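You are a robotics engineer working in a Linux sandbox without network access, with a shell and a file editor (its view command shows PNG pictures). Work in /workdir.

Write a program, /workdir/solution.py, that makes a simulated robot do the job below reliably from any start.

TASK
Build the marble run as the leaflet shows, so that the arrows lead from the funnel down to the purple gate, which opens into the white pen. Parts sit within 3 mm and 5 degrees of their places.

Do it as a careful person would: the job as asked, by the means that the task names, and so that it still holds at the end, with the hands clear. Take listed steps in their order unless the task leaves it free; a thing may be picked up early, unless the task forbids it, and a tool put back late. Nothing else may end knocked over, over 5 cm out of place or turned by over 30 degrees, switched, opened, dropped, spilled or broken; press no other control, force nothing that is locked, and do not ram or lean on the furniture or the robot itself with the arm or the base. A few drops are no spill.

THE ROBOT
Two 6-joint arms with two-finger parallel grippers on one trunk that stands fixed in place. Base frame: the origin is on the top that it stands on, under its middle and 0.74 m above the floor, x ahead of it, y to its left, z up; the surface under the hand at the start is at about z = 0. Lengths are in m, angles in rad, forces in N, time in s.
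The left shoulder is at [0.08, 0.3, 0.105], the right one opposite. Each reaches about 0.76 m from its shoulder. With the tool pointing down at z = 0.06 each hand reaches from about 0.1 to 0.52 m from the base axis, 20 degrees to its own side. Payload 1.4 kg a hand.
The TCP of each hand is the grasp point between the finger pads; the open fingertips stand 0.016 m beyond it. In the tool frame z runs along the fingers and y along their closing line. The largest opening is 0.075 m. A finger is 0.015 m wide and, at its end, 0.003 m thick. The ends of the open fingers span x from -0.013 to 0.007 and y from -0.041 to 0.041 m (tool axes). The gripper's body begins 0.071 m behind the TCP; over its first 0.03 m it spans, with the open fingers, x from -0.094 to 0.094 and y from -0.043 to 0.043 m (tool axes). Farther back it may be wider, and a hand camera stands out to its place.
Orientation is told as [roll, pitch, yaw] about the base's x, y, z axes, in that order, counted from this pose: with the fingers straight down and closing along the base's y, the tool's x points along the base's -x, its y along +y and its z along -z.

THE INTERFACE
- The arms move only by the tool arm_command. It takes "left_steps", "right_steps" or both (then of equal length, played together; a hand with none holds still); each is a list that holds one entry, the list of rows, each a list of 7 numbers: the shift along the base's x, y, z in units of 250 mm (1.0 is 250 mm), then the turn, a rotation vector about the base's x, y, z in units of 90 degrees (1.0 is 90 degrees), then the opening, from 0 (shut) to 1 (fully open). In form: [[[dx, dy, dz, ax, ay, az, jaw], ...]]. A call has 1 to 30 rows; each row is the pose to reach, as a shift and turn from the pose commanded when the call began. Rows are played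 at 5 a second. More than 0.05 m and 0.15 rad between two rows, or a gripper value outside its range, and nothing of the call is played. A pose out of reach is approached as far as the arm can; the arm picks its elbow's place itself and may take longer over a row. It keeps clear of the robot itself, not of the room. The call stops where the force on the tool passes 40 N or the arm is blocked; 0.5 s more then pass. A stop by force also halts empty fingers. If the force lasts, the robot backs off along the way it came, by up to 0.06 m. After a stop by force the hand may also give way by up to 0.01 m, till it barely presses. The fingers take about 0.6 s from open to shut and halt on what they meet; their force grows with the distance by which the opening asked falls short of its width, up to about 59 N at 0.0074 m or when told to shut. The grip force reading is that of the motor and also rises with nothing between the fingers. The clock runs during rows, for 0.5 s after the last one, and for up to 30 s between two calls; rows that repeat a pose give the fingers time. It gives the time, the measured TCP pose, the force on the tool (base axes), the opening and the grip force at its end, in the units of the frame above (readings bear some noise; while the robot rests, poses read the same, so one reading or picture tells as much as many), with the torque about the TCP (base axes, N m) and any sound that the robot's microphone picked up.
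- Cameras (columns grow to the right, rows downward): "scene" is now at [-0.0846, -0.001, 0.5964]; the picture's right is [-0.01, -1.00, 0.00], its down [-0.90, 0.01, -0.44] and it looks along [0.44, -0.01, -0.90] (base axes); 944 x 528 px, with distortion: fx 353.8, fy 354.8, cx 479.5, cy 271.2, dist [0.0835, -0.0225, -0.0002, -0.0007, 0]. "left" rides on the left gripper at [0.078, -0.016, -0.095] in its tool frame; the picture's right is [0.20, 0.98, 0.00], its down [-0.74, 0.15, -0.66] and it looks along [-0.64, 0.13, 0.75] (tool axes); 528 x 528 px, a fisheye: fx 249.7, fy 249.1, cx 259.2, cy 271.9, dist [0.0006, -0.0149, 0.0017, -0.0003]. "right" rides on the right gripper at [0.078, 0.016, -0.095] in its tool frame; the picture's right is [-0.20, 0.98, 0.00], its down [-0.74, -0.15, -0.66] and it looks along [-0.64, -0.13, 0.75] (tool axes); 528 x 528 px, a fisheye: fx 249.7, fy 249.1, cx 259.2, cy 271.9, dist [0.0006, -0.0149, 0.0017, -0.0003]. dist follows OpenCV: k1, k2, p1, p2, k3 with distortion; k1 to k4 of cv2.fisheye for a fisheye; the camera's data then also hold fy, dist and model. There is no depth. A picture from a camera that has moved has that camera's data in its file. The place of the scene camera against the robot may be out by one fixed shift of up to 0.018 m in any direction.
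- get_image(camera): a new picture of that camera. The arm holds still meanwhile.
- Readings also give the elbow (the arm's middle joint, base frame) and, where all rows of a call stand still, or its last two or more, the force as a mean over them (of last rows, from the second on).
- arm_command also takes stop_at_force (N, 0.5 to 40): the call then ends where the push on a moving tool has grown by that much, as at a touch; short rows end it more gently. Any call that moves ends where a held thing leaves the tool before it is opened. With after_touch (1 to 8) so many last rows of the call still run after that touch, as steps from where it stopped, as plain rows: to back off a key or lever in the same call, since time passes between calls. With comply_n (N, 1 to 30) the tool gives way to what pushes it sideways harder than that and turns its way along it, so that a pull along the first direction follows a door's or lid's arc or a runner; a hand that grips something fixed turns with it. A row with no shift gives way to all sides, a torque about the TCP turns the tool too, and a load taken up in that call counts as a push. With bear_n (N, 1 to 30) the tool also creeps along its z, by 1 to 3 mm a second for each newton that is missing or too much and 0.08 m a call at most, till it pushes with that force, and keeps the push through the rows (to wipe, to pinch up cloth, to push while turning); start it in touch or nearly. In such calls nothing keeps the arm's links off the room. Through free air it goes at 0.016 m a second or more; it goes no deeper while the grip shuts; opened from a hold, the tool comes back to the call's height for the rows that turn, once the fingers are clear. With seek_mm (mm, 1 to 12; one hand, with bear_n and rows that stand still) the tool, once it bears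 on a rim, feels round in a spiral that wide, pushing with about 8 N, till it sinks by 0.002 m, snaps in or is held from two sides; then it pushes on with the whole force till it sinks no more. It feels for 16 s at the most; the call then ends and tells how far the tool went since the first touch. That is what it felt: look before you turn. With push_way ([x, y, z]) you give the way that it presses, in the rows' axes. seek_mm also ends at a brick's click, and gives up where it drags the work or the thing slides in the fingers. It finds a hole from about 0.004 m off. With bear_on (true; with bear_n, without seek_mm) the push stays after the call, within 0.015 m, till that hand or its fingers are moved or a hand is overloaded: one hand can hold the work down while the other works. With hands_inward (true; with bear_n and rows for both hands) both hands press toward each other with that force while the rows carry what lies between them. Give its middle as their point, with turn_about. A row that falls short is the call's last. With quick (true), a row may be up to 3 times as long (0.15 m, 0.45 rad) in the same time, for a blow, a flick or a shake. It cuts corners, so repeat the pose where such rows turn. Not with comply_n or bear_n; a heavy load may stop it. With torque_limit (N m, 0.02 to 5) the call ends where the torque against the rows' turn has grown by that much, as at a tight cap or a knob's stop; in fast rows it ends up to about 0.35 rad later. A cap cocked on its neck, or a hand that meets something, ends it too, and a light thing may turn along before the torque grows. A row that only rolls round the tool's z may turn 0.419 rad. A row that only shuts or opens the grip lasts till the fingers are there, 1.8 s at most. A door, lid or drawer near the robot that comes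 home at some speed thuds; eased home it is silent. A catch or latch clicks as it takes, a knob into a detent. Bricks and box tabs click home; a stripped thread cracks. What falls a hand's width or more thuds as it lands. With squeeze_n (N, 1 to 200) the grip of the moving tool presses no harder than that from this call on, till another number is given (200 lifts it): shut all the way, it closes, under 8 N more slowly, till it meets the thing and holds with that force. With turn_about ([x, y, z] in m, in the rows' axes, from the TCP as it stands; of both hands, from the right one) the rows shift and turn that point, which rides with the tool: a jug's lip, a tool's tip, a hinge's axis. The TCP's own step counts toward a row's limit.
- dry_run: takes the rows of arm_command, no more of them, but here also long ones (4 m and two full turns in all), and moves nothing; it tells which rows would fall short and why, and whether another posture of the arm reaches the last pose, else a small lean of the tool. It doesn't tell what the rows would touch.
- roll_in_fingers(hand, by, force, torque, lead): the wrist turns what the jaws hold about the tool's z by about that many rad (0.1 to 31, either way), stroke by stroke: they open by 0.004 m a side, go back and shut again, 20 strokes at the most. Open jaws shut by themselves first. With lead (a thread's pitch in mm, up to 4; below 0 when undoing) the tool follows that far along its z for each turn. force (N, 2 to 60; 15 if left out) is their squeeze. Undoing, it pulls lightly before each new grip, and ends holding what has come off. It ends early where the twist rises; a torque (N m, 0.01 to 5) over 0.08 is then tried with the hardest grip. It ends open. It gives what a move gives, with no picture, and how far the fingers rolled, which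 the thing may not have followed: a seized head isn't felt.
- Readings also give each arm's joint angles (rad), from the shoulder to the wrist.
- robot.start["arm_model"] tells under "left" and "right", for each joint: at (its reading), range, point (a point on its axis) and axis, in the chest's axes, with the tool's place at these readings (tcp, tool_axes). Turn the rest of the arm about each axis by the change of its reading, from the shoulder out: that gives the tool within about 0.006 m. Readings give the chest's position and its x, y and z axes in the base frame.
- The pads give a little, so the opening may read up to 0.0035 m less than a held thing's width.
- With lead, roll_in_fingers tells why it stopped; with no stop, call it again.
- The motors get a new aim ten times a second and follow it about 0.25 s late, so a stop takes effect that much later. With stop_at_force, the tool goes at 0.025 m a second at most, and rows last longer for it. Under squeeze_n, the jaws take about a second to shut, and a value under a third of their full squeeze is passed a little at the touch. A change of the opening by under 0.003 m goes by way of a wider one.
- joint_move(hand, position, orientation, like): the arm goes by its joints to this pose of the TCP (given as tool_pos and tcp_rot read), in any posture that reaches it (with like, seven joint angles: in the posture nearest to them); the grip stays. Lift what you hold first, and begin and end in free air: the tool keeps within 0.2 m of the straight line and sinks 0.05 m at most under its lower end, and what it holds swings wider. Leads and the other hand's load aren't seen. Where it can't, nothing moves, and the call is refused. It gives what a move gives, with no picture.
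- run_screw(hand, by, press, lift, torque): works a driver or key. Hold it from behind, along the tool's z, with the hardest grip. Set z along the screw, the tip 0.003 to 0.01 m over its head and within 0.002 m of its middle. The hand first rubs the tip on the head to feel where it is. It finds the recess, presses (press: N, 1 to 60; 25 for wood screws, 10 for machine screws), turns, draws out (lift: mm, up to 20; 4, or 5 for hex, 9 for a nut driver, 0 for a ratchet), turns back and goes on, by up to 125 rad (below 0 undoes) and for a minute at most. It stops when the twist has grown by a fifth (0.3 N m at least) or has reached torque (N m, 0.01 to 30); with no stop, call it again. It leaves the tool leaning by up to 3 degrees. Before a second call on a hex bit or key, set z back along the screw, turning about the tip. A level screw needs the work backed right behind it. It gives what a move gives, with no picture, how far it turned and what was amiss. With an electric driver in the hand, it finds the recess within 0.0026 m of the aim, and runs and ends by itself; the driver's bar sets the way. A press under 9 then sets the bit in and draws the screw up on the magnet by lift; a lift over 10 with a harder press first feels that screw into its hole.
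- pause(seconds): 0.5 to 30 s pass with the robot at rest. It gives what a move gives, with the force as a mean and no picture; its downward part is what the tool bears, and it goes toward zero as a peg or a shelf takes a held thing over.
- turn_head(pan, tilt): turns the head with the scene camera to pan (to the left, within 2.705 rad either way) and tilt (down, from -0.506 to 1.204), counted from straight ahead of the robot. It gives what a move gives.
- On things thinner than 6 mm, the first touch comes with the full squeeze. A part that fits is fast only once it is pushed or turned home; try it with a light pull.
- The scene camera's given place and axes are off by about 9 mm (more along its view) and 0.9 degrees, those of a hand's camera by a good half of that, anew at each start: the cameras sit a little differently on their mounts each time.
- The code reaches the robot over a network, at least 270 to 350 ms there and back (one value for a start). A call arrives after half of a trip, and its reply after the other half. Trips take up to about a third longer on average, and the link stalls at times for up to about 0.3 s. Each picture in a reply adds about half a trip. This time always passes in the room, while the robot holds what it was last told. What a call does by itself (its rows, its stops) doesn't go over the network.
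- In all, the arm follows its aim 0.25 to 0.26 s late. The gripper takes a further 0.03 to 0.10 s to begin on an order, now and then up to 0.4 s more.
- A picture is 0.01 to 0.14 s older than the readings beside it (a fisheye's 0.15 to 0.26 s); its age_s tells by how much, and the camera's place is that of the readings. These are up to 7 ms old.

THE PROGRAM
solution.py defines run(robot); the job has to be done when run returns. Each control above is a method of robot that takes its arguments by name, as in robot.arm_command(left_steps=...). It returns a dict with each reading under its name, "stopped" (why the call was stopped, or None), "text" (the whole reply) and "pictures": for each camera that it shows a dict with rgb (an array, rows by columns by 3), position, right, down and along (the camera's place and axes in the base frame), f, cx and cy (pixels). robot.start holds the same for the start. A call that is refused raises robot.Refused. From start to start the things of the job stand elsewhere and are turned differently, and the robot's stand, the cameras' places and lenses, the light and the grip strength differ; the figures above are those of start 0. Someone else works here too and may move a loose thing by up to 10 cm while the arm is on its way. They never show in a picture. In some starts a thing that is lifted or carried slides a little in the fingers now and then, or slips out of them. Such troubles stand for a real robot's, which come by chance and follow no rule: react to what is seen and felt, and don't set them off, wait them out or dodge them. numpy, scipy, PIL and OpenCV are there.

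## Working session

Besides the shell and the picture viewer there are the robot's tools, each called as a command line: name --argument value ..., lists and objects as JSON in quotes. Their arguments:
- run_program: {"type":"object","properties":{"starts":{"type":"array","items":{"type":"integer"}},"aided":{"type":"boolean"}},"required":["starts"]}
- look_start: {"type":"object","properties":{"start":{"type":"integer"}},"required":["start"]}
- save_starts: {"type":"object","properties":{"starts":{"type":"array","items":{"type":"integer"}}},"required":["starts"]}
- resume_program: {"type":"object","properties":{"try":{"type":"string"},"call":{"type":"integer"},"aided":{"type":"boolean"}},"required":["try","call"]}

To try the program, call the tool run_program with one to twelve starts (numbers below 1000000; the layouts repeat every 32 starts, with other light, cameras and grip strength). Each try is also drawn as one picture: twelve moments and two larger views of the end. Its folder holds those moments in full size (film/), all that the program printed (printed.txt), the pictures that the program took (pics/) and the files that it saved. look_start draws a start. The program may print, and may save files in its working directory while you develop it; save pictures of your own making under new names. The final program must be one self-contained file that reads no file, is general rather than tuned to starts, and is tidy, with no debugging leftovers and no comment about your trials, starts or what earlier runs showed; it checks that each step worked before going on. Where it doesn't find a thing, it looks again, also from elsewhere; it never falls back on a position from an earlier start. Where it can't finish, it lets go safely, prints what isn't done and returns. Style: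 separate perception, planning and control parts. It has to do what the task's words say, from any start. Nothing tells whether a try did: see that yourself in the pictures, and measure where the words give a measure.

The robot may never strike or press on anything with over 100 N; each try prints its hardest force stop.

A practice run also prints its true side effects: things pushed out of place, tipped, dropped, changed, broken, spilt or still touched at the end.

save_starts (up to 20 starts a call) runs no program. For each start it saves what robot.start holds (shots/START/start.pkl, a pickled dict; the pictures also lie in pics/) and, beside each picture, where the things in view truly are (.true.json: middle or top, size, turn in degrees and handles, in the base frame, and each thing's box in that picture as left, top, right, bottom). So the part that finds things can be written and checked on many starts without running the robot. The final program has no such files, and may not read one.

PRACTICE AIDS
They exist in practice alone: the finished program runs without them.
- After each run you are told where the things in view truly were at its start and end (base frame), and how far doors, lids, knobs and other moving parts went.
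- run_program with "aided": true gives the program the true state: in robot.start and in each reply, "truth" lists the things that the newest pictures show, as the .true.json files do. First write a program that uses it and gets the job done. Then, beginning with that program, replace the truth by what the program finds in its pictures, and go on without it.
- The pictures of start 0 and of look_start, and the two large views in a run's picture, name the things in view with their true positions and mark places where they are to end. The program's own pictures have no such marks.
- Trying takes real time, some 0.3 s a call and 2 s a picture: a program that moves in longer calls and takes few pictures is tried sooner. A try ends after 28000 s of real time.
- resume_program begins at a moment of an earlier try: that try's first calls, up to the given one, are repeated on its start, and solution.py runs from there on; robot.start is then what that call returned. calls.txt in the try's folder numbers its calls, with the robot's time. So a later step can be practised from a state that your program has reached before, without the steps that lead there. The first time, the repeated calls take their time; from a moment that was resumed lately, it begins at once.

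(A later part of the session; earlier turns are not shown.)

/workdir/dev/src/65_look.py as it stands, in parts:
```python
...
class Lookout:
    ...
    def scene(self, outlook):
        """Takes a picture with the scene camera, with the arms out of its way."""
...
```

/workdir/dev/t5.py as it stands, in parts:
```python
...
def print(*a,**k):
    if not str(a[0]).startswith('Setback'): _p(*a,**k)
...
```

run_program --starts '[608,647,651,684,717,750,783,816,849,882,915,948]'

```text
start 608: the program ran to its end; ended at 913 s after 460 calls; force stops 0; side effects: none; picture: runs/036_start608/film.png
truly, at the start (base frame, m): marble run board middle [0.409, 0.011, 0.016], turned -90.0 degrees; purple gate middle [0.108, -0.06, 0.025], turned 97.0 degrees; blue chute middle [0.23, -0.31, 0.025], turned -85.0 degrees; green chute middle [0.481, 0.296, 0.025], turned -90.0 degrees; yellow chute middle [0.427, -0.27, 0.025], turned -99.0 degrees; red chute middle [0.369, 0.327, 0.025], turned -83.0 degrees; tower tube middle [0.252, 0.074, 0.025], turned -151.0 degrees; tower tube middle [0.232, 0.314, 0.025], turned -108.0 degrees; tower tube middle [0.3, 0.188, 0.025], turned -142.0 degrees; tower tube middle [0.281, 0.525, 0.025], turned -119.0 degrees; tower tube middle [0.333, -0.289, 0.025], turned 19.0 degrees; tower tube middle [0.584, -0.241, 0.025], turned 7.0 degrees; marble funnel middle [0.368, -0.533, 0.021], turned 22.0 degrees; tower roof middle [0.424, 0.513, 0.021], turned 10.0 degrees; tower roof middle [0.309, -0.374, 0.021], turned -176.0 degrees; marble middle [0.629, -0.33, 0.012], turned -90.0 degrees
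truly, at the end (base frame, m): marble run board middle [0.409, 0.011, 0.016], turned -90.0 degrees; purple gate middle [0.35, 0.018, 0.046], turned -90.0 degrees; blue chute middle [0.409, -0.013, 0.084], turned 150.0 degrees; green chute middle [0.467, 0.021, 0.122], turned -90.0 degrees; yellow chute middle [0.409, 0.055, 0.16], turned 30.0 degrees; red chute middle [0.409, -0.013, 0.198], turned 150.0 degrees; tower tube middle [0.468, 0.088, 0.084], turned -124.0 degrees; tower tube middle [0.467, 0.089, 0.198], turned -80.0 degrees; tower tube middle [0.35, 0.021, 0.122], turned -145.0 degrees; tower tube middle [0.467, 0.088, 0.046], turned 165.0 degrees; tower tube middle [0.467, -0.047, 0.046], turned 49.0 degrees; tower tube middle [0.467, -0.047, 0.16], turned 22.0 degrees; marble funnel middle [0.468, -0.046, 0.232], turned 97.0 degrees; tower roof middle [0.35, 0.021, 0.232], turned -64.0 degrees; tower roof middle [0.467, 0.089, 0.232], turned -70.0 degrees
Setback: the tube is not to be seen where it was.
The marble run is built.

start 647: the program ran to its end; ended at 832 s after 408 calls; force stops 0; side effects: none; picture: runs/036_start647/film.png
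truly, at the start (base frame, m): marble run board middle [0.382, -0.044, 0.016], turned -82.0 degrees; purple gate middle [0.208, -0.395, 0.025], turned 46.0 degrees; blue chute middle [0.396, -0.297, 0.025], turned -86.0 degrees; green chute middle [0.451, 0.256, 0.025], turned 12.0 degrees; yellow chute middle [0.18, -0.151, 0.025], turned 108.0 degrees; red chute middle [0.409, 0.467, 0.025], turned 176.0 degrees; tower tube middle [0.218, 0.048, 0.025], turned -34.0 degrees; tower tube middle [0.404, 0.376, 0.025], turned 42.0 degrees; tower tube middle [0.24, 0.302, 0.025], turned -162.0 degrees; tower tube middle [0.263, 0.445, 0.025], turned -79.0 degrees; tower tube middle [0.301, -0.449, 0.025], turned 98.0 degrees; tower tube middle [0.313, -0.299, 0.025], turned -138.0 degrees; marble funnel middle [0.458, -0.578, 0.021], turned 178.0 degrees; tower roof middle [0.171, 0.189, 0.021], turned -109.0 degrees; tower roof middle [0.536, -0.475, 0.021], turned 89.0 degrees; marble middle [0.629, -0.38, 0.012], turned -90.0 degrees
truly, at the end (base frame, m): marble run board middle [0.382, -0.044, 0.016], turned -82.0 degrees; purple gate middle [0.323, -0.046, 0.046], turned -82.0 degrees; blue chute middle [0.385, -0.067, 0.084], turned 158.0 degrees; green chute middle [0.439, -0.026, 0.122], turned -82.0 degrees; yellow chute middle [0.376, 0.0, 0.16], turned 38.0 degrees; red chute middle [0.386, -0.067, 0.198], turned 158.0 degrees; tower tube middle [0.43, 0.041, 0.084], turned -14.0 degrees; tower tube middle [0.43, 0.042, 0.198], turned -12.0 degrees; tower tube middle [0.448, -0.092, 0.16], turned 146.0 degrees; tower tube middle [0.43, 0.041, 0.046], turned -146.0 degrees; tower tube middle [0.448, -0.093, 0.046], turned 168.0 degrees; tower tube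 middle [0.323, -0.042, 0.122], turned -84.0 degrees; marble funnel middle [0.449, -0.093, 0.232], turned -114.0 degrees; tower roof middle [0.43, 0.041, 0.232], turned -160.0 degrees; tower roof middle [0.323, -0.042, 0.232], turned 126.0 degrees
Setback: the tube is not to be seen where it was.
Setback: the left arm stopped short: stopped in row 5 (left hand): the held thing left the tool; the commanded pose is now the measured one.
The marble run is built.

start 651: the program ran to its end; ended at 1081 s after 503 calls; force stops 0; side effects: none; picture: runs/036_start651/film.png
truly, at the start (base frame, m): marble run board middle [0.333, -0.289, 0.016], turned -78.0 degrees; purple gate middle [0.151, -0.334, 0.025], turned -165.0 degrees; blue chute middle [0.328, -0.536, 0.025], turned 63.0 degrees; green chute middle [0.511, 0.086, 0.025], turned -66.0 degrees; yellow chute middle [0.052, -0.648, 0.025], turned 118.0 degrees; red chute middle [0.336, 0.105, 0.025], turned 24.0 degrees; tower tube middle [0.16, -0.187, 0.025], turned -101.0 degrees; tower tube middle [0.181, -0.111, 0.025], turned 70.0 degrees; tower tube middle [0.419, 0.244, 0.025], turned 62.0 degrees; tower tube middle [0.175, 0.208, 0.025], turned -75.0 degrees; tower tube middle [0.048, -0.46, 0.025], turned 109.0 degrees; tower tube middle [0.458, -0.519, 0.025], turned -8.0 degrees; marble funnel middle [0.46, -0.661, 0.021], turned -164.0 degrees; tower roof middle [0.112, 0.071, 0.021], turned -116.0 degrees; tower roof middle [0.437, -0.788, 0.021], turned -107.0 degrees; marble middle [0.579, -0.63, 0.012], turned -90.0 degrees
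truly, at the end (base frame, m): marble run board middle [0.333, -0.289, 0.016], turned -78.0 degrees; purple gate middle [0.274, -0.295, 0.046], turned -78.0 degrees; blue chute middle [0.338, -0.313, 0.084], turned 161.0 degrees; green chute middle [0.388, -0.268, 0.122], turned -78.0 degrees; yellow chute middle [0.324, -0.247, 0.16], turned 41.0 degrees; red chute middle [0.337, -0.312, 0.198], turned 162.0 degrees; tower tube middle [0.375, -0.202, 0.046], turned -102.0 degrees; tower tube middle [0.402, -0.334, 0.046], turned 7.0 degrees; tower tube middle [0.375, -0.202, 0.198], turned 14.0 degrees; tower tube middle [0.402, -0.334, 0.16], turned -138.0 degrees; tower tube middle [0.375, -0.202, 0.084], turned -118.0 degrees; tower tube middle [0.274, -0.291, 0.122], turned -39.0 degrees; marble funnel middle [0.402, -0.334, 0.232], turned -120.0 degrees; tower roof middle [0.375, -0.202, 0.232], turned 138.0 degrees; tower roof middle [0.274, -0.291, 0.232], turned -64.0 degrees
Setback: the yellow chute is not to be seen where it was.
The marble run is built.

start 684: the program ran to its end; ended at 837 s after 398 calls; force stops 0; side effects: none; picture: runs/036_start684/film.png
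truly, at the start (base frame, m): marble run board middle [0.261, -0.11, 0.016], turned -7.0 degrees; purple gate middle [0.219, -0.441, 0.025], turned 152.0 degrees; blue chute middle [0.363, -0.331, 0.025], turned -90.0 degrees; green chute middle [0.257, 0.374, 0.025], turned -143.0 degrees; yellow chute middle [0.459, -0.39, 0.025], turned -93.0 degrees; red chute middle [0.35, 0.157, 0.025], turned 90.0 degrees; tower tube middle [0.435, 0.237, 0.025], turned 126.0 degrees; tower tube middle [0.216, 0.05, 0.025], turned -40.0 degrees; tower tube middle [0.496, 0.143, 0.025], turned -69.0 degrees; tower tube middle [0.098, 0.156, 0.025], turned 58.0 degrees; tower tube middle [0.246, -0.274, 0.025], turned -32.0 degrees; tower tube middle [0.229, -0.363, 0.025], turned 163.0 degrees; marble funnel middle [0.246, -0.607, 0.021], turned 3.0 degrees; tower roof middle [0.637, 0.233, 0.021], turned -48.0 degrees; tower roof middle [0.437, -0.568, 0.021], turned 114.0 degrees; marble run leaflet middle [0.615, -0.201, 0.133], turned -89.0 degrees
truly, at the end (base frame, m): marble run board middle [0.261, -0.11, 0.016], turned -7.0 degrees; purple gate middle [0.247, -0.167, 0.046], turned -7.0 degrees; blue chute middle [0.284, -0.113, 0.084], turned -127.0 degrees; green chute middle [0.258, -0.051, 0.122], turned -7.0 degrees; yellow chute middle [0.217, -0.105, 0.16], turned 112.0 degrees; red chute middle [0.284, -0.113, 0.198], turned -127.0 degrees; tower tube middle [0.325, -0.06, 0.16], turned 91.0 degrees; tower tube middle [0.325, -0.059, 0.046], turned -61.0 degrees; tower tube middle [0.191, -0.042, 0.084], turned -120.0 degrees; tower tube middle [0.192, -0.042, 0.198], turned 22.0 degrees; tower tube middle [0.191, -0.042, 0.046], turned 37.0 degrees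; tower tube middle [0.243, -0.167, 0.122], turned -112.0 degrees; marble funnel middle [0.325, -0.059, 0.232], turned 102.0 degrees; tower roof middle [0.192, -0.042, 0.232], turned -114.0 degrees; tower roof middle [0.244, -0.167, 0.232], turned -178.0 degrees
The marble run is built.

start 717: the program ran to its end; ended at 935 s after 459 calls; force stops 0; side effects: none; picture: runs/036_start717/film.png
truly, at the start (base frame, m): marble run board middle [0.382, 0.034, 0.016], turned -83.0 degrees; purple gate middle [0.173, 0.168, 0.025], turned -42.0 degrees; blue chute middle [0.25, -0.226, 0.025], turned 71.0 degrees; green chute middle [0.527, 0.289, 0.025], turned -166.0 degrees; yellow chute middle [0.407, -0.237, 0.025], turned -99.0 degrees; red chute middle [0.235, 0.27, 0.025], turned -163.0 degrees; tower tube middle [0.223, 0.487, 0.025], turned 179.0 degrees; tower tube middle [0.226, 0.419, 0.025], turned -53.0 degrees; tower tube middle [0.501, 0.436, 0.025], turned -55.0 degrees; tower tube middle [0.403, 0.5, 0.025], turned 118.0 degrees; tower tube middle [0.441, -0.408, 0.025], turned 22.0 degrees; tower tube middle [0.561, -0.474, 0.025], turned -87.0 degrees; marble funnel middle [0.282, -0.395, 0.021], turned 132.0 degrees; tower roof middle [0.42, 0.39, 0.021], turned -141.0 degrees; tower roof middle [0.546, -0.375, 0.021], turned -172.0 degrees; marble middle [0.629, -0.33, 0.012], turned -90.0 degrees
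truly, at the end (base frame, m): marble run board middle [0.382, 0.034, 0.016], turned -83.0 degrees; purple gate middle [0.324, 0.033, 0.046], turned -81.0 degrees; blue chute middle [0.385, 0.01, 0.084], turned 157.0 degrees; green chute middle [0.439, 0.051, 0.122], turned -83.0 degrees; yellow chute middle [0.377, 0.077, 0.16], turned 37.0 degrees; red chute middle [0.386, 0.011, 0.198], turned 157.0 degrees; tower tube middle [0.324, 0.037, 0.122], turned 80.0 degrees; tower tube middle [0.432, 0.118, 0.198], turned -151.0 degrees; tower tube middle [0.431, 0.118, 0.084], turned -94.0 degrees; tower tube middle [0.431, 0.118, 0.046], turned 64.0 degrees; tower tube middle [0.448, -0.016, 0.046], turned 74.0 degrees; tower tube middle [0.448, -0.016, 0.16], turned -35.0 degrees; marble funnel middle [0.448, -0.015, 0.232], turned 154.0 degrees; tower roof middle [0.323, 0.037, 0.232], turned 165.0 degrees; tower roof middle [0.431, 0.118, 0.232], turned -73.0 degrees
Setback: the gate is not turned right.
The marble run is built.

start 750: the program ran to its end; ended at 904 s after 453 calls; force stops 0; side effects: none; picture: runs/036_start750/film.png
truly, at the start (base frame, m): marble run board middle [0.281, -0.035, 0.016], turned -177.0 degrees; purple gate middle [0.171, -0.294, 0.025], turned -123.0 degrees; blue chute middle [0.3, -0.516, 0.025], turned -105.0 degrees; green chute middle [0.504, 0.293, 0.025], turned 166.0 degrees; yellow chute middle [0.394, -0.224, 0.025], turned -176.0 degrees; red chute middle [0.287, 0.26, 0.025], turned 114.0 degrees; tower tube middle [0.466, -0.041, 0.025], turned -165.0 degrees; tower tube middle [0.151, 0.163, 0.025], turned -45.0 degrees; tower tube middle [0.454, 0.111, 0.025], turned 170.0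 degrees; tower tube middle [0.489, 0.508, 0.025], turned -7.0 degrees; tower tube middle [0.316, -0.366, 0.025], turned -11.0 degrees; tower tube middle [0.466, -0.294, 0.025], turned 179.0 degrees; marble funnel middle [0.446, -0.476, 0.021], turned -115.0 degrees; tower roof middle [0.254, 0.437, 0.021], turned -13.0 degrees; tower roof middle [0.45, -0.36, 0.021], turned -77.0 degrees; marble middle [0.629, -0.38, 0.012], turned -90.0 degrees
truly, at the end (base frame, m): marble run board middle [0.281, -0.035, 0.016], turned -177.0 degrees; purple gate middle [0.284, 0.024, 0.046], turned -176.0 degrees; blue chute middle [0.257, -0.036, 0.084], turned 64.0 degrees; green chute middle [0.295, -0.092, 0.122], turned -176.0 degrees; yellow chute middle [0.324, -0.032, 0.16], turned -56.0 degrees; red chute middle [0.257, -0.036, 0.198], turned 64.0 degrees; tower tube middle [0.362, -0.088, 0.046], turned -148.0 degrees; tower tube middle [0.362, -0.088, 0.084], turned -116.0 degrees; tower tube middle [0.227, -0.097, 0.16], turned 129.0 degrees; tower tube middle [0.287, 0.025, 0.122], turned -78.0 degrees; tower tube middle [0.227, -0.096, 0.046], turned 36.0 degrees; tower tube middle [0.362, -0.088, 0.198], turned 170.0 degrees; marble funnel middle [0.227, -0.096, 0.232], turned -35.0 degrees; tower roof middle [0.362, -0.089, 0.232], turned -98.0 degrees; tower roof middle [0.288, 0.025, 0.232], turned -41.0 degrees
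Setback: the right arm stopped short: out of reach.
The marble run is built.

start 783: the program ran to its end; ended at 876 s after 432 calls; force stops 0; side effects: none; picture: runs/036_start783/film.png
truly, at the start (base frame, m): marble run board middle [0.368, 0.189, 0.016], turned 178.0 degrees; purple gate middle [0.139, 0.072, 0.025], turned 94.0 degrees; blue chute middle [0.328, -0.131, 0.025], turned 90.0 degrees; green chute middle [0.449, 0.651, 0.025], turned -116.0 degrees; yellow chute middle [0.46, -0.079, 0.025], turned -91.0 degrees; red chute middle [0.372, 0.355, 0.025], turned 166.0 degrees; tower tube middle [0.183, 0.362, 0.025], turned -69.0 degrees; tower tube middle [0.314, 0.513, 0.025], turned -134.0 degrees; tower tube middle [0.184, 0.255, 0.025], turned 55.0 degrees; tower tube middle [0.154, 0.455, 0.025], turned -35.0 degrees; tower tube middle [0.421, -0.33, 0.025], turned -86.0 degrees; tower tube middle [0.18, -0.096, 0.025], turned -155.0 degrees; marble funnel middle [0.417, -0.254, 0.021], turned -167.0 degrees; tower roof middle [0.297, 0.679, 0.021], turned 62.0 degrees; tower roof middle [0.513, -0.268, 0.021], turned 65.0 degrees; marble run leaflet middle [0.608, 0.124, 0.133], turned -90.0 degrees
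truly, at the end (base frame, m): marble run board middle [0.368, 0.189, 0.016], turned 178.0 degrees; purple gate middle [0.376, 0.247, 0.046], turned 178.0 degrees; blue chute middle [0.343, 0.19, 0.084], turned 58.0 degrees; green chute middle [0.375, 0.131, 0.122], turned 178.0 degrees; yellow chute middle [0.411, 0.188, 0.16], turned -62.0 degrees; red chute middle [0.343, 0.191, 0.198], turned 58.0 degrees; tower tube middle [0.443, 0.128, 0.198], turned 169.0 degrees; tower tube middle [0.308, 0.133, 0.046], turned 147.0 degrees; tower tube middle [0.379, 0.248, 0.122], turned 65.0 degrees; tower tube middle [0.443, 0.128, 0.084], turned -159.0 degrees; tower tube middle [0.308, 0.133, 0.16], turned -91.0 degrees; tower tube middle [0.443, 0.128, 0.046], turned -114.0 degrees; marble funnel middle [0.307, 0.133, 0.232], turned -109.0 degrees; tower roof middle [0.443, 0.128, 0.232], turned -30.0 degrees; tower roof middle [0.378, 0.248, 0.232], turned -177.0 degrees
The tube is no longer where it was.
The marble run is built.

start 816: the program ran to its end; ended at 1185 s after 539 calls; force stops 0; side effects: none; picture: runs/036_start816/film.png
truly, at the start (base frame, m): marble run board middle [0.308, -0.213, 0.016], turned 10.0 degrees; purple gate middle [0.225, -0.402, 0.025], turned -142.0 degrees; blue chute middle [0.381, -0.489, 0.025], turned 91.0 degrees; green chute middle [0.442, 0.072, 0.025], turned -89.0 degrees; yellow chute middle [0.52, -0.626, 0.025], turned -109.0 degrees; red chute middle [0.299, 0.063, 0.025], turned 76.0 degrees; tower tube middle [0.33, 0.246, 0.025], turned -166.0 degrees; tower tube middle [0.616, 0.047, 0.025], turned 93.0 degrees; tower tube middle [0.158, 0.099, 0.025], turned 114.0 degrees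; tower tube middle [0.175, 0.189, 0.025], turned 14.0 degrees; tower tube middle [0.444, -0.387, 0.025], turned 97.0 degrees; tower tube middle [0.098, -0.499, 0.025], turned 130.0 degrees; marble funnel middle [0.282, -0.763, 0.021], turned 7.0 degrees; tower roof middle [0.547, 0.173, 0.021], turned -145.0 degrees; tower roof middle [0.376, -0.71, 0.021], turned -99.0 degrees; marble run leaflet middle [0.616, -0.261, 0.133], turned -94.0 degrees
truly, at the end (base frame, m): marble run board middle [0.308, -0.213, 0.016], turned 10.0 degrees; purple gate middle [0.312, -0.271, 0.046], turned 9.0 degrees; blue chute middle [0.332, -0.208, 0.084], turned -110.0 degrees; green chute middle [0.289, -0.156, 0.122], turned 10.0 degrees; yellow chute middle [0.266, -0.219, 0.16], turned 130.0 degrees; red chute middle [0.333, -0.208, 0.198], turned -110.0 degrees; tower tube middle [0.223, -0.168, 0.198], turned 142.0 degrees; tower tube middle [0.356, -0.144, 0.16], turned 71.0 degrees; tower tube middle [0.356, -0.145, 0.046], turned 62.0 degrees; tower tube middle [0.309, -0.271, 0.122], turned -50.0 degrees; tower tube middle [0.222, -0.168, 0.084], turned 151.0 degrees; tower tube middle [0.222, -0.168, 0.046], turned -115.0 degrees; marble funnel middle [0.356, -0.144, 0.232], turned 108.0 degrees; tower roof middle [0.223, -0.168, 0.232], turned 164.0 degrees; tower roof middle [0.309, -0.271, 0.232], turned -14.0 degrees
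Setback: the gate is not to be seen where it was.
Setback: the right arm stopped short: out of reach.
The marble run is built.

start 849: the program ran to its end; ended at 913 s after 440 calls; force stops 0; side effects: none; picture: runs/036_start849/film.png
truly, at the start (base frame, m): marble run board middle [0.368, -0.151, 0.016], turned -80.0 degrees; purple gate middle [0.13, -0.454, 0.025], turned 57.0 degrees; blue chute middle [0.364, -0.387, 0.025], turned 92.0 degrees; green chute middle [0.54, 0.232, 0.025], turned -127.0 degrees; yellow chute middle [0.528, -0.386, 0.025], turned -178.0 degrees; red chute middle [0.17, 0.067, 0.025], turned -101.0 degrees; tower tube middle [0.127, -0.136, 0.025], turned -66.0 degrees; tower tube middle [0.395, 0.044, 0.025], turned -140.0 degrees; tower tube middle [0.292, 0.186, 0.025], turned 146.0 degrees; tower tube middle [0.4, 0.137, 0.025], turned 178.0 degrees; tower tube middle [0.272, -0.465, 0.025], turned 52.0 degrees; tower tube middle [0.505, -0.5, 0.025], turned -153.0 degrees; marble funnel middle [0.332, -0.645, 0.021], turned -128.0 degrees; tower roof middle [0.387, 0.266, 0.021], turned 180.0 degrees; tower roof middle [0.239, -0.552, 0.021], turned 56.0 degrees; marble run leaflet middle [0.611, -0.126, 0.133], turned -91.0 degrees
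truly, at the end (base frame, m): marble run board middle [0.368, -0.151, 0.016], turned -80.0 degrees; purple gate middle [0.309, -0.155, 0.046], turned -80.0 degrees; blue chute middle [0.372, -0.175, 0.084], turned 160.0 degrees; green chute middle [0.424, -0.132, 0.122], turned -80.0 degrees; yellow chute middle [0.361, -0.108, 0.16], turned 39.0 degrees; red chute middle [0.371, -0.174, 0.198], turned 159.0 degrees; tower tube middle [0.435, -0.198, 0.046], turned -85.0 degrees; tower tube middle [0.413, -0.065, 0.084], turned -146.0 degrees; tower tube middle [0.435, -0.198, 0.16], turned 95.0 degrees; tower tube middle [0.413, -0.066, 0.198], turned 171.0 degrees; tower tube middle [0.413, -0.065, 0.046], turned 122.0 degrees; tower tube middle [0.309, -0.151, 0.122], turned -98.0 degrees; marble funnel middle [0.435, -0.198, 0.232], turned -45.0 degrees; tower roof middle [0.413, -0.066, 0.232], turned 128.0 degrees; tower roof middle [0.308, -0.151, 0.232], turned 140.0 degrees
The marble run is built.

start 882: the program ran to its end; ended at 803 s after 382 calls; force stops 0; side effects: none; picture: runs/036_start882/film.png
truly, at the start (base frame, m): marble run board middle [0.347, 0.12, 0.016], turned -90.0 degrees; purple gate middle [0.21, -0.05, 0.025], turned -108.0 degrees; blue chute middle [0.347, -0.172, 0.025], turned 74.0 degrees; green chute middle [0.537, 0.482, 0.025], turned -149.0 degrees; yellow chute middle [0.53, -0.144, 0.025], turned 9.0 degrees; red chute middle [0.192, 0.237, 0.025], turned 83.0 degrees; tower tube middle [0.37, 0.332, 0.025], turned 134.0 degrees; tower tube middle [0.405, 0.653, 0.025], turned 154.0 degrees; tower tube middle [0.156, 0.478, 0.025], turned 132.0 degrees; tower tube middle [0.232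, 0.568, 0.025], turned -64.0 degrees; tower tube middle [0.111, -0.002, 0.025], turned -16.0 degrees; tower tube middle [0.191, 0.066, 0.025], turned -91.0 degrees; marble funnel middle [0.246, -0.277, 0.021], turned 28.0 degrees; tower roof middle [0.303, 0.405, 0.021], turned -12.0 degrees; tower roof middle [0.335, -0.339, 0.021], turned -36.0 degrees; marble run leaflet middle [0.604, 0.149, 0.133], turned -82.0 degrees
truly, at the end (base frame, m): marble run board middle [0.348, 0.12, 0.016], turned -90.0 degrees; purple gate middle [0.289, 0.126, 0.046], turned -90.0 degrees; blue chute middle [0.347, 0.096, 0.084], turned 150.0 degrees; green chute middle [0.406, 0.13, 0.122], turned -90.0 degrees; yellow chute middle [0.348, 0.164, 0.16], turned 30.0 degrees; red chute middle [0.348, 0.097, 0.198], turned 150.0 degrees; tower tube middle [0.406, 0.062, 0.046], turned 100.0 degrees; tower tube middle [0.406, 0.063, 0.16], turned 79.0 degrees; tower tube middle [0.406, 0.198, 0.046], turned 57.0 degrees; tower tube middle [0.289, 0.13, 0.122], turned -155.0 degrees; tower tube middle [0.406, 0.197, 0.198], turned 133.0 degrees; tower tube middle [0.406, 0.198, 0.084], turned -47.0 degrees; marble funnel middle [0.406, 0.063, 0.232], turned 75.0 degrees; tower roof middle [0.406, 0.197, 0.232], turned -57.0 degrees; tower roof middle [0.289, 0.131, 0.232], turned 54.0 degrees
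The marble run is built.

start 915: the program ran to its end; ended at 1134 s after 521 calls; force stops 0; side effects: none; picture: runs/036_start915/film.png
truly, at the start (base frame, m): marble run board middle [0.392, -0.14, 0.016], turned -93.0 degrees; purple gate middle [0.581, -0.392, 0.025], turned -39.0 degrees; blue chute middle [0.362, -0.387, 0.025], turned 79.0 degrees; green chute middle [0.459, 0.236, 0.025], turned 19.0 degrees; yellow chute middle [0.447, -0.379, 0.025], turned -94.0 degrees; red chute middle [0.235, 0.232, 0.025], turned -160.0 degrees; tower tube middle [0.423, 0.043, 0.025], turned -178.0 degrees; tower tube middle [0.352, 0.056, 0.025], turned 9.0 degrees; tower tube middle [0.194, -0.032, 0.025], turned 132.0 degrees; tower tube middle [0.346, 0.409, 0.025], turned 16.0 degrees; tower tube middle [0.138, -0.393, 0.025], turned 180.0 degrees; marble funnel middle [0.33, -0.563, 0.021], turned -61.0 degrees; tower roof middle [0.253, 0.11, 0.021], turned -165.0 degrees; tower roof middle [0.511, -0.555, 0.021], turned 77.0 degrees; marble middle [0.629, -0.48, 0.012], turned -90.0 degrees; marble dish middle [0.635, -0.49, 0.011], turned -78.0 degrees
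truly, at the end (base frame, m): marble run board middle [0.392, -0.14, 0.016], turned -93.0 degrees; purple gate middle [0.334, -0.13, 0.046], turned -93.0 degrees; blue chute middle [0.39, -0.163, 0.084], turned 147.0 degrees; green chute middle [0.451, -0.133, 0.122], turned -93.0 degrees; yellow chute middle [0.395, -0.096, 0.16], turned 27.0 degrees; red chute middle [0.391, -0.163, 0.198], turned 147.0 degrees; tower tube middle [0.454, -0.065, 0.046], turned -179.0 degrees; tower tube middle [0.454, -0.065, 0.084], turned -9.0 degrees; tower tube middle [0.447, -0.2, 0.046], turned 85.0 degrees; tower tube middle [0.455, -0.066, 0.198], turned -30.0 degrees; tower tube middle [0.334, -0.126, 0.122], turned -121.0 degrees; tower tube middle [0.448, -0.2, 0.16], turned 57.0 degrees; marble funnel middle [0.448, -0.2, 0.232], turned -3.0 degrees; tower roof middle [0.455, -0.066, 0.232], turned -168.0 degrees; tower roof middle [0.334, -0.127, 0.232], turned 120.0 degrees
Setback: the gate is not turned right.
Setback: the red chute is not to be seen where it was.
The marble run is built.

start 948: the program ran to its end; ended at 1067 s after 486 calls; force stops 0; side effects: none; picture: runs/036_start948/film.png
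truly, at the start (base frame, m): marble run board middle [0.247, 0.271, 0.016], turned 90.0 degrees; purple gate middle [0.135, -0.016, 0.025], turned 59.0 degrees; blue chute middle [0.445, 0.045, 0.025], turned -165.0 degrees; green chute middle [0.248, 0.46, 0.025], turned 18.0 degrees; yellow chute middle [0.187, 0.093, 0.025], turned 4.0 degrees; red chute middle [0.328, 0.566, 0.025], turned -171.0 degrees; tower tube middle [0.211, 0.772, 0.025], turned -5.0 degrees; tower tube middle [0.463, 0.313, 0.025], turned 58.0 degrees; tower tube middle [0.356, 0.673, 0.025], turned 155.0 degrees; tower tube middle [0.182, 0.683, 0.025], turned 17.0 degrees; tower tube middle [0.317, -0.048, 0.025], turned -69.0 degrees; tower tube middle [0.401, 0.172, 0.025], turned 70.0 degrees; marble funnel middle [0.187, -0.177, 0.021], turned 33.0 degrees; tower roof middle [0.548, 0.609, 0.021], turned -97.0 degrees; tower roof middle [0.509, -0.096, 0.021], turned 8.0 degrees; marble middle [0.643, -0.101, 0.012], turned -90.0 degrees
truly, at the end (base frame, m): marble run board middle [0.247, 0.271, 0.016], turned 90.0 degrees; purple gate middle [0.306, 0.264, 0.046], turned 90.0 degrees; blue chute middle [0.248, 0.294, 0.084], turned -30.0 degrees; green chute middle [0.189, 0.261, 0.122], turned 90.0 degrees; yellow chute middle [0.248, 0.227, 0.16], turned -150.0 degrees; red chute middle [0.248, 0.294, 0.198], turned -30.0 degrees; tower tube middle [0.189, 0.328, 0.16], turned -66.0 degrees; tower tube middle [0.189, 0.194, 0.198], turned -18.0 degrees; tower tube middle [0.306, 0.261, 0.122], turned 93.0 degrees; tower tube middle [0.189, 0.328, 0.046], turned 2.0 degrees; tower tube middle [0.189, 0.193, 0.084], turned -42.0 degrees; tower tube middle [0.188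, 0.193, 0.046], turned 82.0 degrees; marble funnel middle [0.189, 0.328, 0.232], turned 125.0 degrees; tower roof middle [0.306, 0.261, 0.232], turned -112.0 degrees; tower roof middle [0.189, 0.193, 0.232], turned 65.0 degrees
Setback: the yellow chute has slipped out of the fingers.
Setback: the right arm stopped short: stopped in row 1 (right hand): the held thing left the tool; the commanded pose is now the measured one.
The marble run is built.
```

```bash
cd /workdir/dev; cat > ck2.py <<'EOF'
"""stdin rows: id bx by byaw | gate x y yaw | blue | green | yellow | red (x y yaw each) | 6 tubes x y z | funnel x y | 2 roofs x y"""
import sys,numpy as np
PEG={"A":(-77.5,58.45),"B":(57.5,58.45),"C":(-10,-58.45)}
for line in sys.stdin:
    if not line.strip(): continue
    n,*v=line.replace('|',' ').split();v=np.array(v,float);assert len(v)==42,(n,len(v))
    b,a=v[:2],np.radians(v[2]);R=np.array([[np.cos(a),-np.sin(a)],[np.sin(a),np.cos(a)]]);P={k:b+R@p for k,p in PEG.items()}
    wrap=lambda d:(d+180)%360-180
    D=[np.linalg.norm(v[3:5]-P['C']-R@[3.5,0])];Y=[wrap(v[5]-v[2])]
    for i,(p,q) in enumerate(('BC','AB','CA','BC')):
        c=v[6+3*i:9+3*i];D.append(np.linalg.norm(c[:2]-(P[p]+P[q])/2));Y.append(wrap(c[2]-np.degrees(np.arctan2(*(P[q]-P[p])[::-1]))))
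    T=v[18:36].reshape(6,3)
    for p,z in (('A',46),('B',46),('A',84),('C',122),('B',160),('A',198)): D.append(np.linalg.norm(T-np.r_[P[p],z],axis=1).min())
    D.append(np.linalg.norm(v[36:38]-P['B']))
    for p in 'AC': D.append(np.linalg.norm(v[38:].reshape(2,2)-P[p],axis=1).min())
    print(n,'worst %.1f mm, %.1f deg'%(max(D),np.abs(Y).max()))
EOF
python3 ck2.py <<'EOF'
608 409 11 -90|350 18 -90|409 -13 150|467 21 -90|409 55 30|409 -13 150|468 88 84 467 89 198 350 21 122 467 88 46 467 -47 46 467 -47 160|468 -46|350 21 467 89
647 382 -44 -82|323 -46 -82|385 -67 158|439 -26 -82|376 0 38|386 -67 158|430 41 84 430 42 198 448 -92 160 430 41 46 448 -93 46 323 -42 122|449 -93|430 41 323 -42
651 333 -289 -78|274 -295 -78|338 -313 161|388 -268 -78|324 -247 41|337 -312 162|375 -202 46 402 -334 46 375 -202 198 402 -334 160 375 -202 84 274 -291 122|402 -334|375 -202 274 -291
684 261 -110 -7|247 -167 -7|284 -113 -127|258 -51 -7|217 -105 112|284 -113 -127|325 -60 160 325 -59 46 191 -42 84 192 -42 198 191 -42 46 243 -167 122|325 -59|192 -42 244 -167
717 382 34 -83|324 33 -81|385 10 157|439 51 -83|377 77 37|386 11 157|324 37 122 432 118 198 431 118 84 431 118 46 448 -16 46 448 -16 160|448 -15|323 37 431 118
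750 281 -35 -177|284 24 -176|257 -36 64|295 -92 -176|324 -32 -56|257 -36 64|362 -88 46 362 -88 84 227 -97 160 287 25 122 227 -96 46 362 -88 198|227 -96|362 -89 288 25
783 368 189 178|376 247 178|343 190 58|375 131 178|411 188 -62|343 191 58|443 128 198 308 133 46 379 248 122 443 128 84 308 133 160 443 128 46|307 133|443 128 378 248
816 308 -213 10|312 -271 9|332 -208 -110|289 -156 10|266 -219 130|333 -208 -110|223 -168 198 356 -144 160 356 -145 46 309 -271 122 222 -168 84 222 -168 46|356 -144|223 -168 309 -271
849 368 -151 -80|309 -155 -80|372 -175 160|424 -132 -80|361 -108 39|371 -174 159|435 -198 46 413 -65 84 435 -198 160 413 -66 198 413 -65 46 309 -151 122|435 -198|413 -66 308 -151
882 348 120 -90|289 126 -90|347 96 150|406 130 -90|348 164 30|348 97 150|406 62 46 406 63 160 406 198 46 289 130 122 406 197 198 406 198 84|406 63|406 197 289 131
915 392 -140 -93|334 -130 -93|390 -163 147|451 -133 -93|395 -96 27|391 -163 147|454 -65 46 454 -65 84 447 -200 46 455 -66 198 334 -126 122 448 -200 160|448 -200|455 -66 334 -127
948 247 271 90|306 264 90|248 294 -30|189 261 90|248 227 -150|248 294 -30|189 328 160 189 194 198 306 261 122 189 328 46 189 193 84 188 193 46|189 328|306 261 189 193
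EOF
ls /workdir/runs/036_start608/film; python3 - <<'EOF'
import cv2,numpy as np,glob
ims=[]
for n in (608,647,651,684,717,750,783,816,849,882,915,948):
    im=cv2.imread(sorted(glob.glob(f'/workdir/runs/036_start{n}/pics/*scene.png'))[-1])[0:380,150:800]
    im=cv2.resize(im,(520,304),interpolation=cv2.INTER_AREA);cv2.putText(im,str(n),(4,20),0,.7,(0,255,255),2);ims.append(im)
cv2.imwrite('/workdir/v/a.jpg',np.vstack([np.hstack(ims[i:i+3]) for i in range(0,12,3)]))
EOF
```

```text
608 worst 0.7 mm, 0.0 deg
647 worst 1.4 mm, 0.0 deg
651 worst 1.3 mm, 1.0 deg
684 worst 1.0 mm, 1.0 deg
717 worst 1.4 mm, 2.0 deg
750 worst 1.4 mm, 1.0 deg
783 worst 2.2 mm, 0.0 deg
816 worst 2.1 mm, 1.0 deg
849 worst 1.7 mm, 1.0 deg
882 worst 1.1 mm, 0.0 deg
915 worst 1.0 mm, 0.0 deg
948 worst 1.2 mm, 0.0 deg
00_0s.png
01_60s.png
02_101s.png
03_147s.png
04_218s.png
05_321s.png
06_436s.png
07_538s.png
08_634s.png
09_694s.png
10_814s.png
11_913s.png
```

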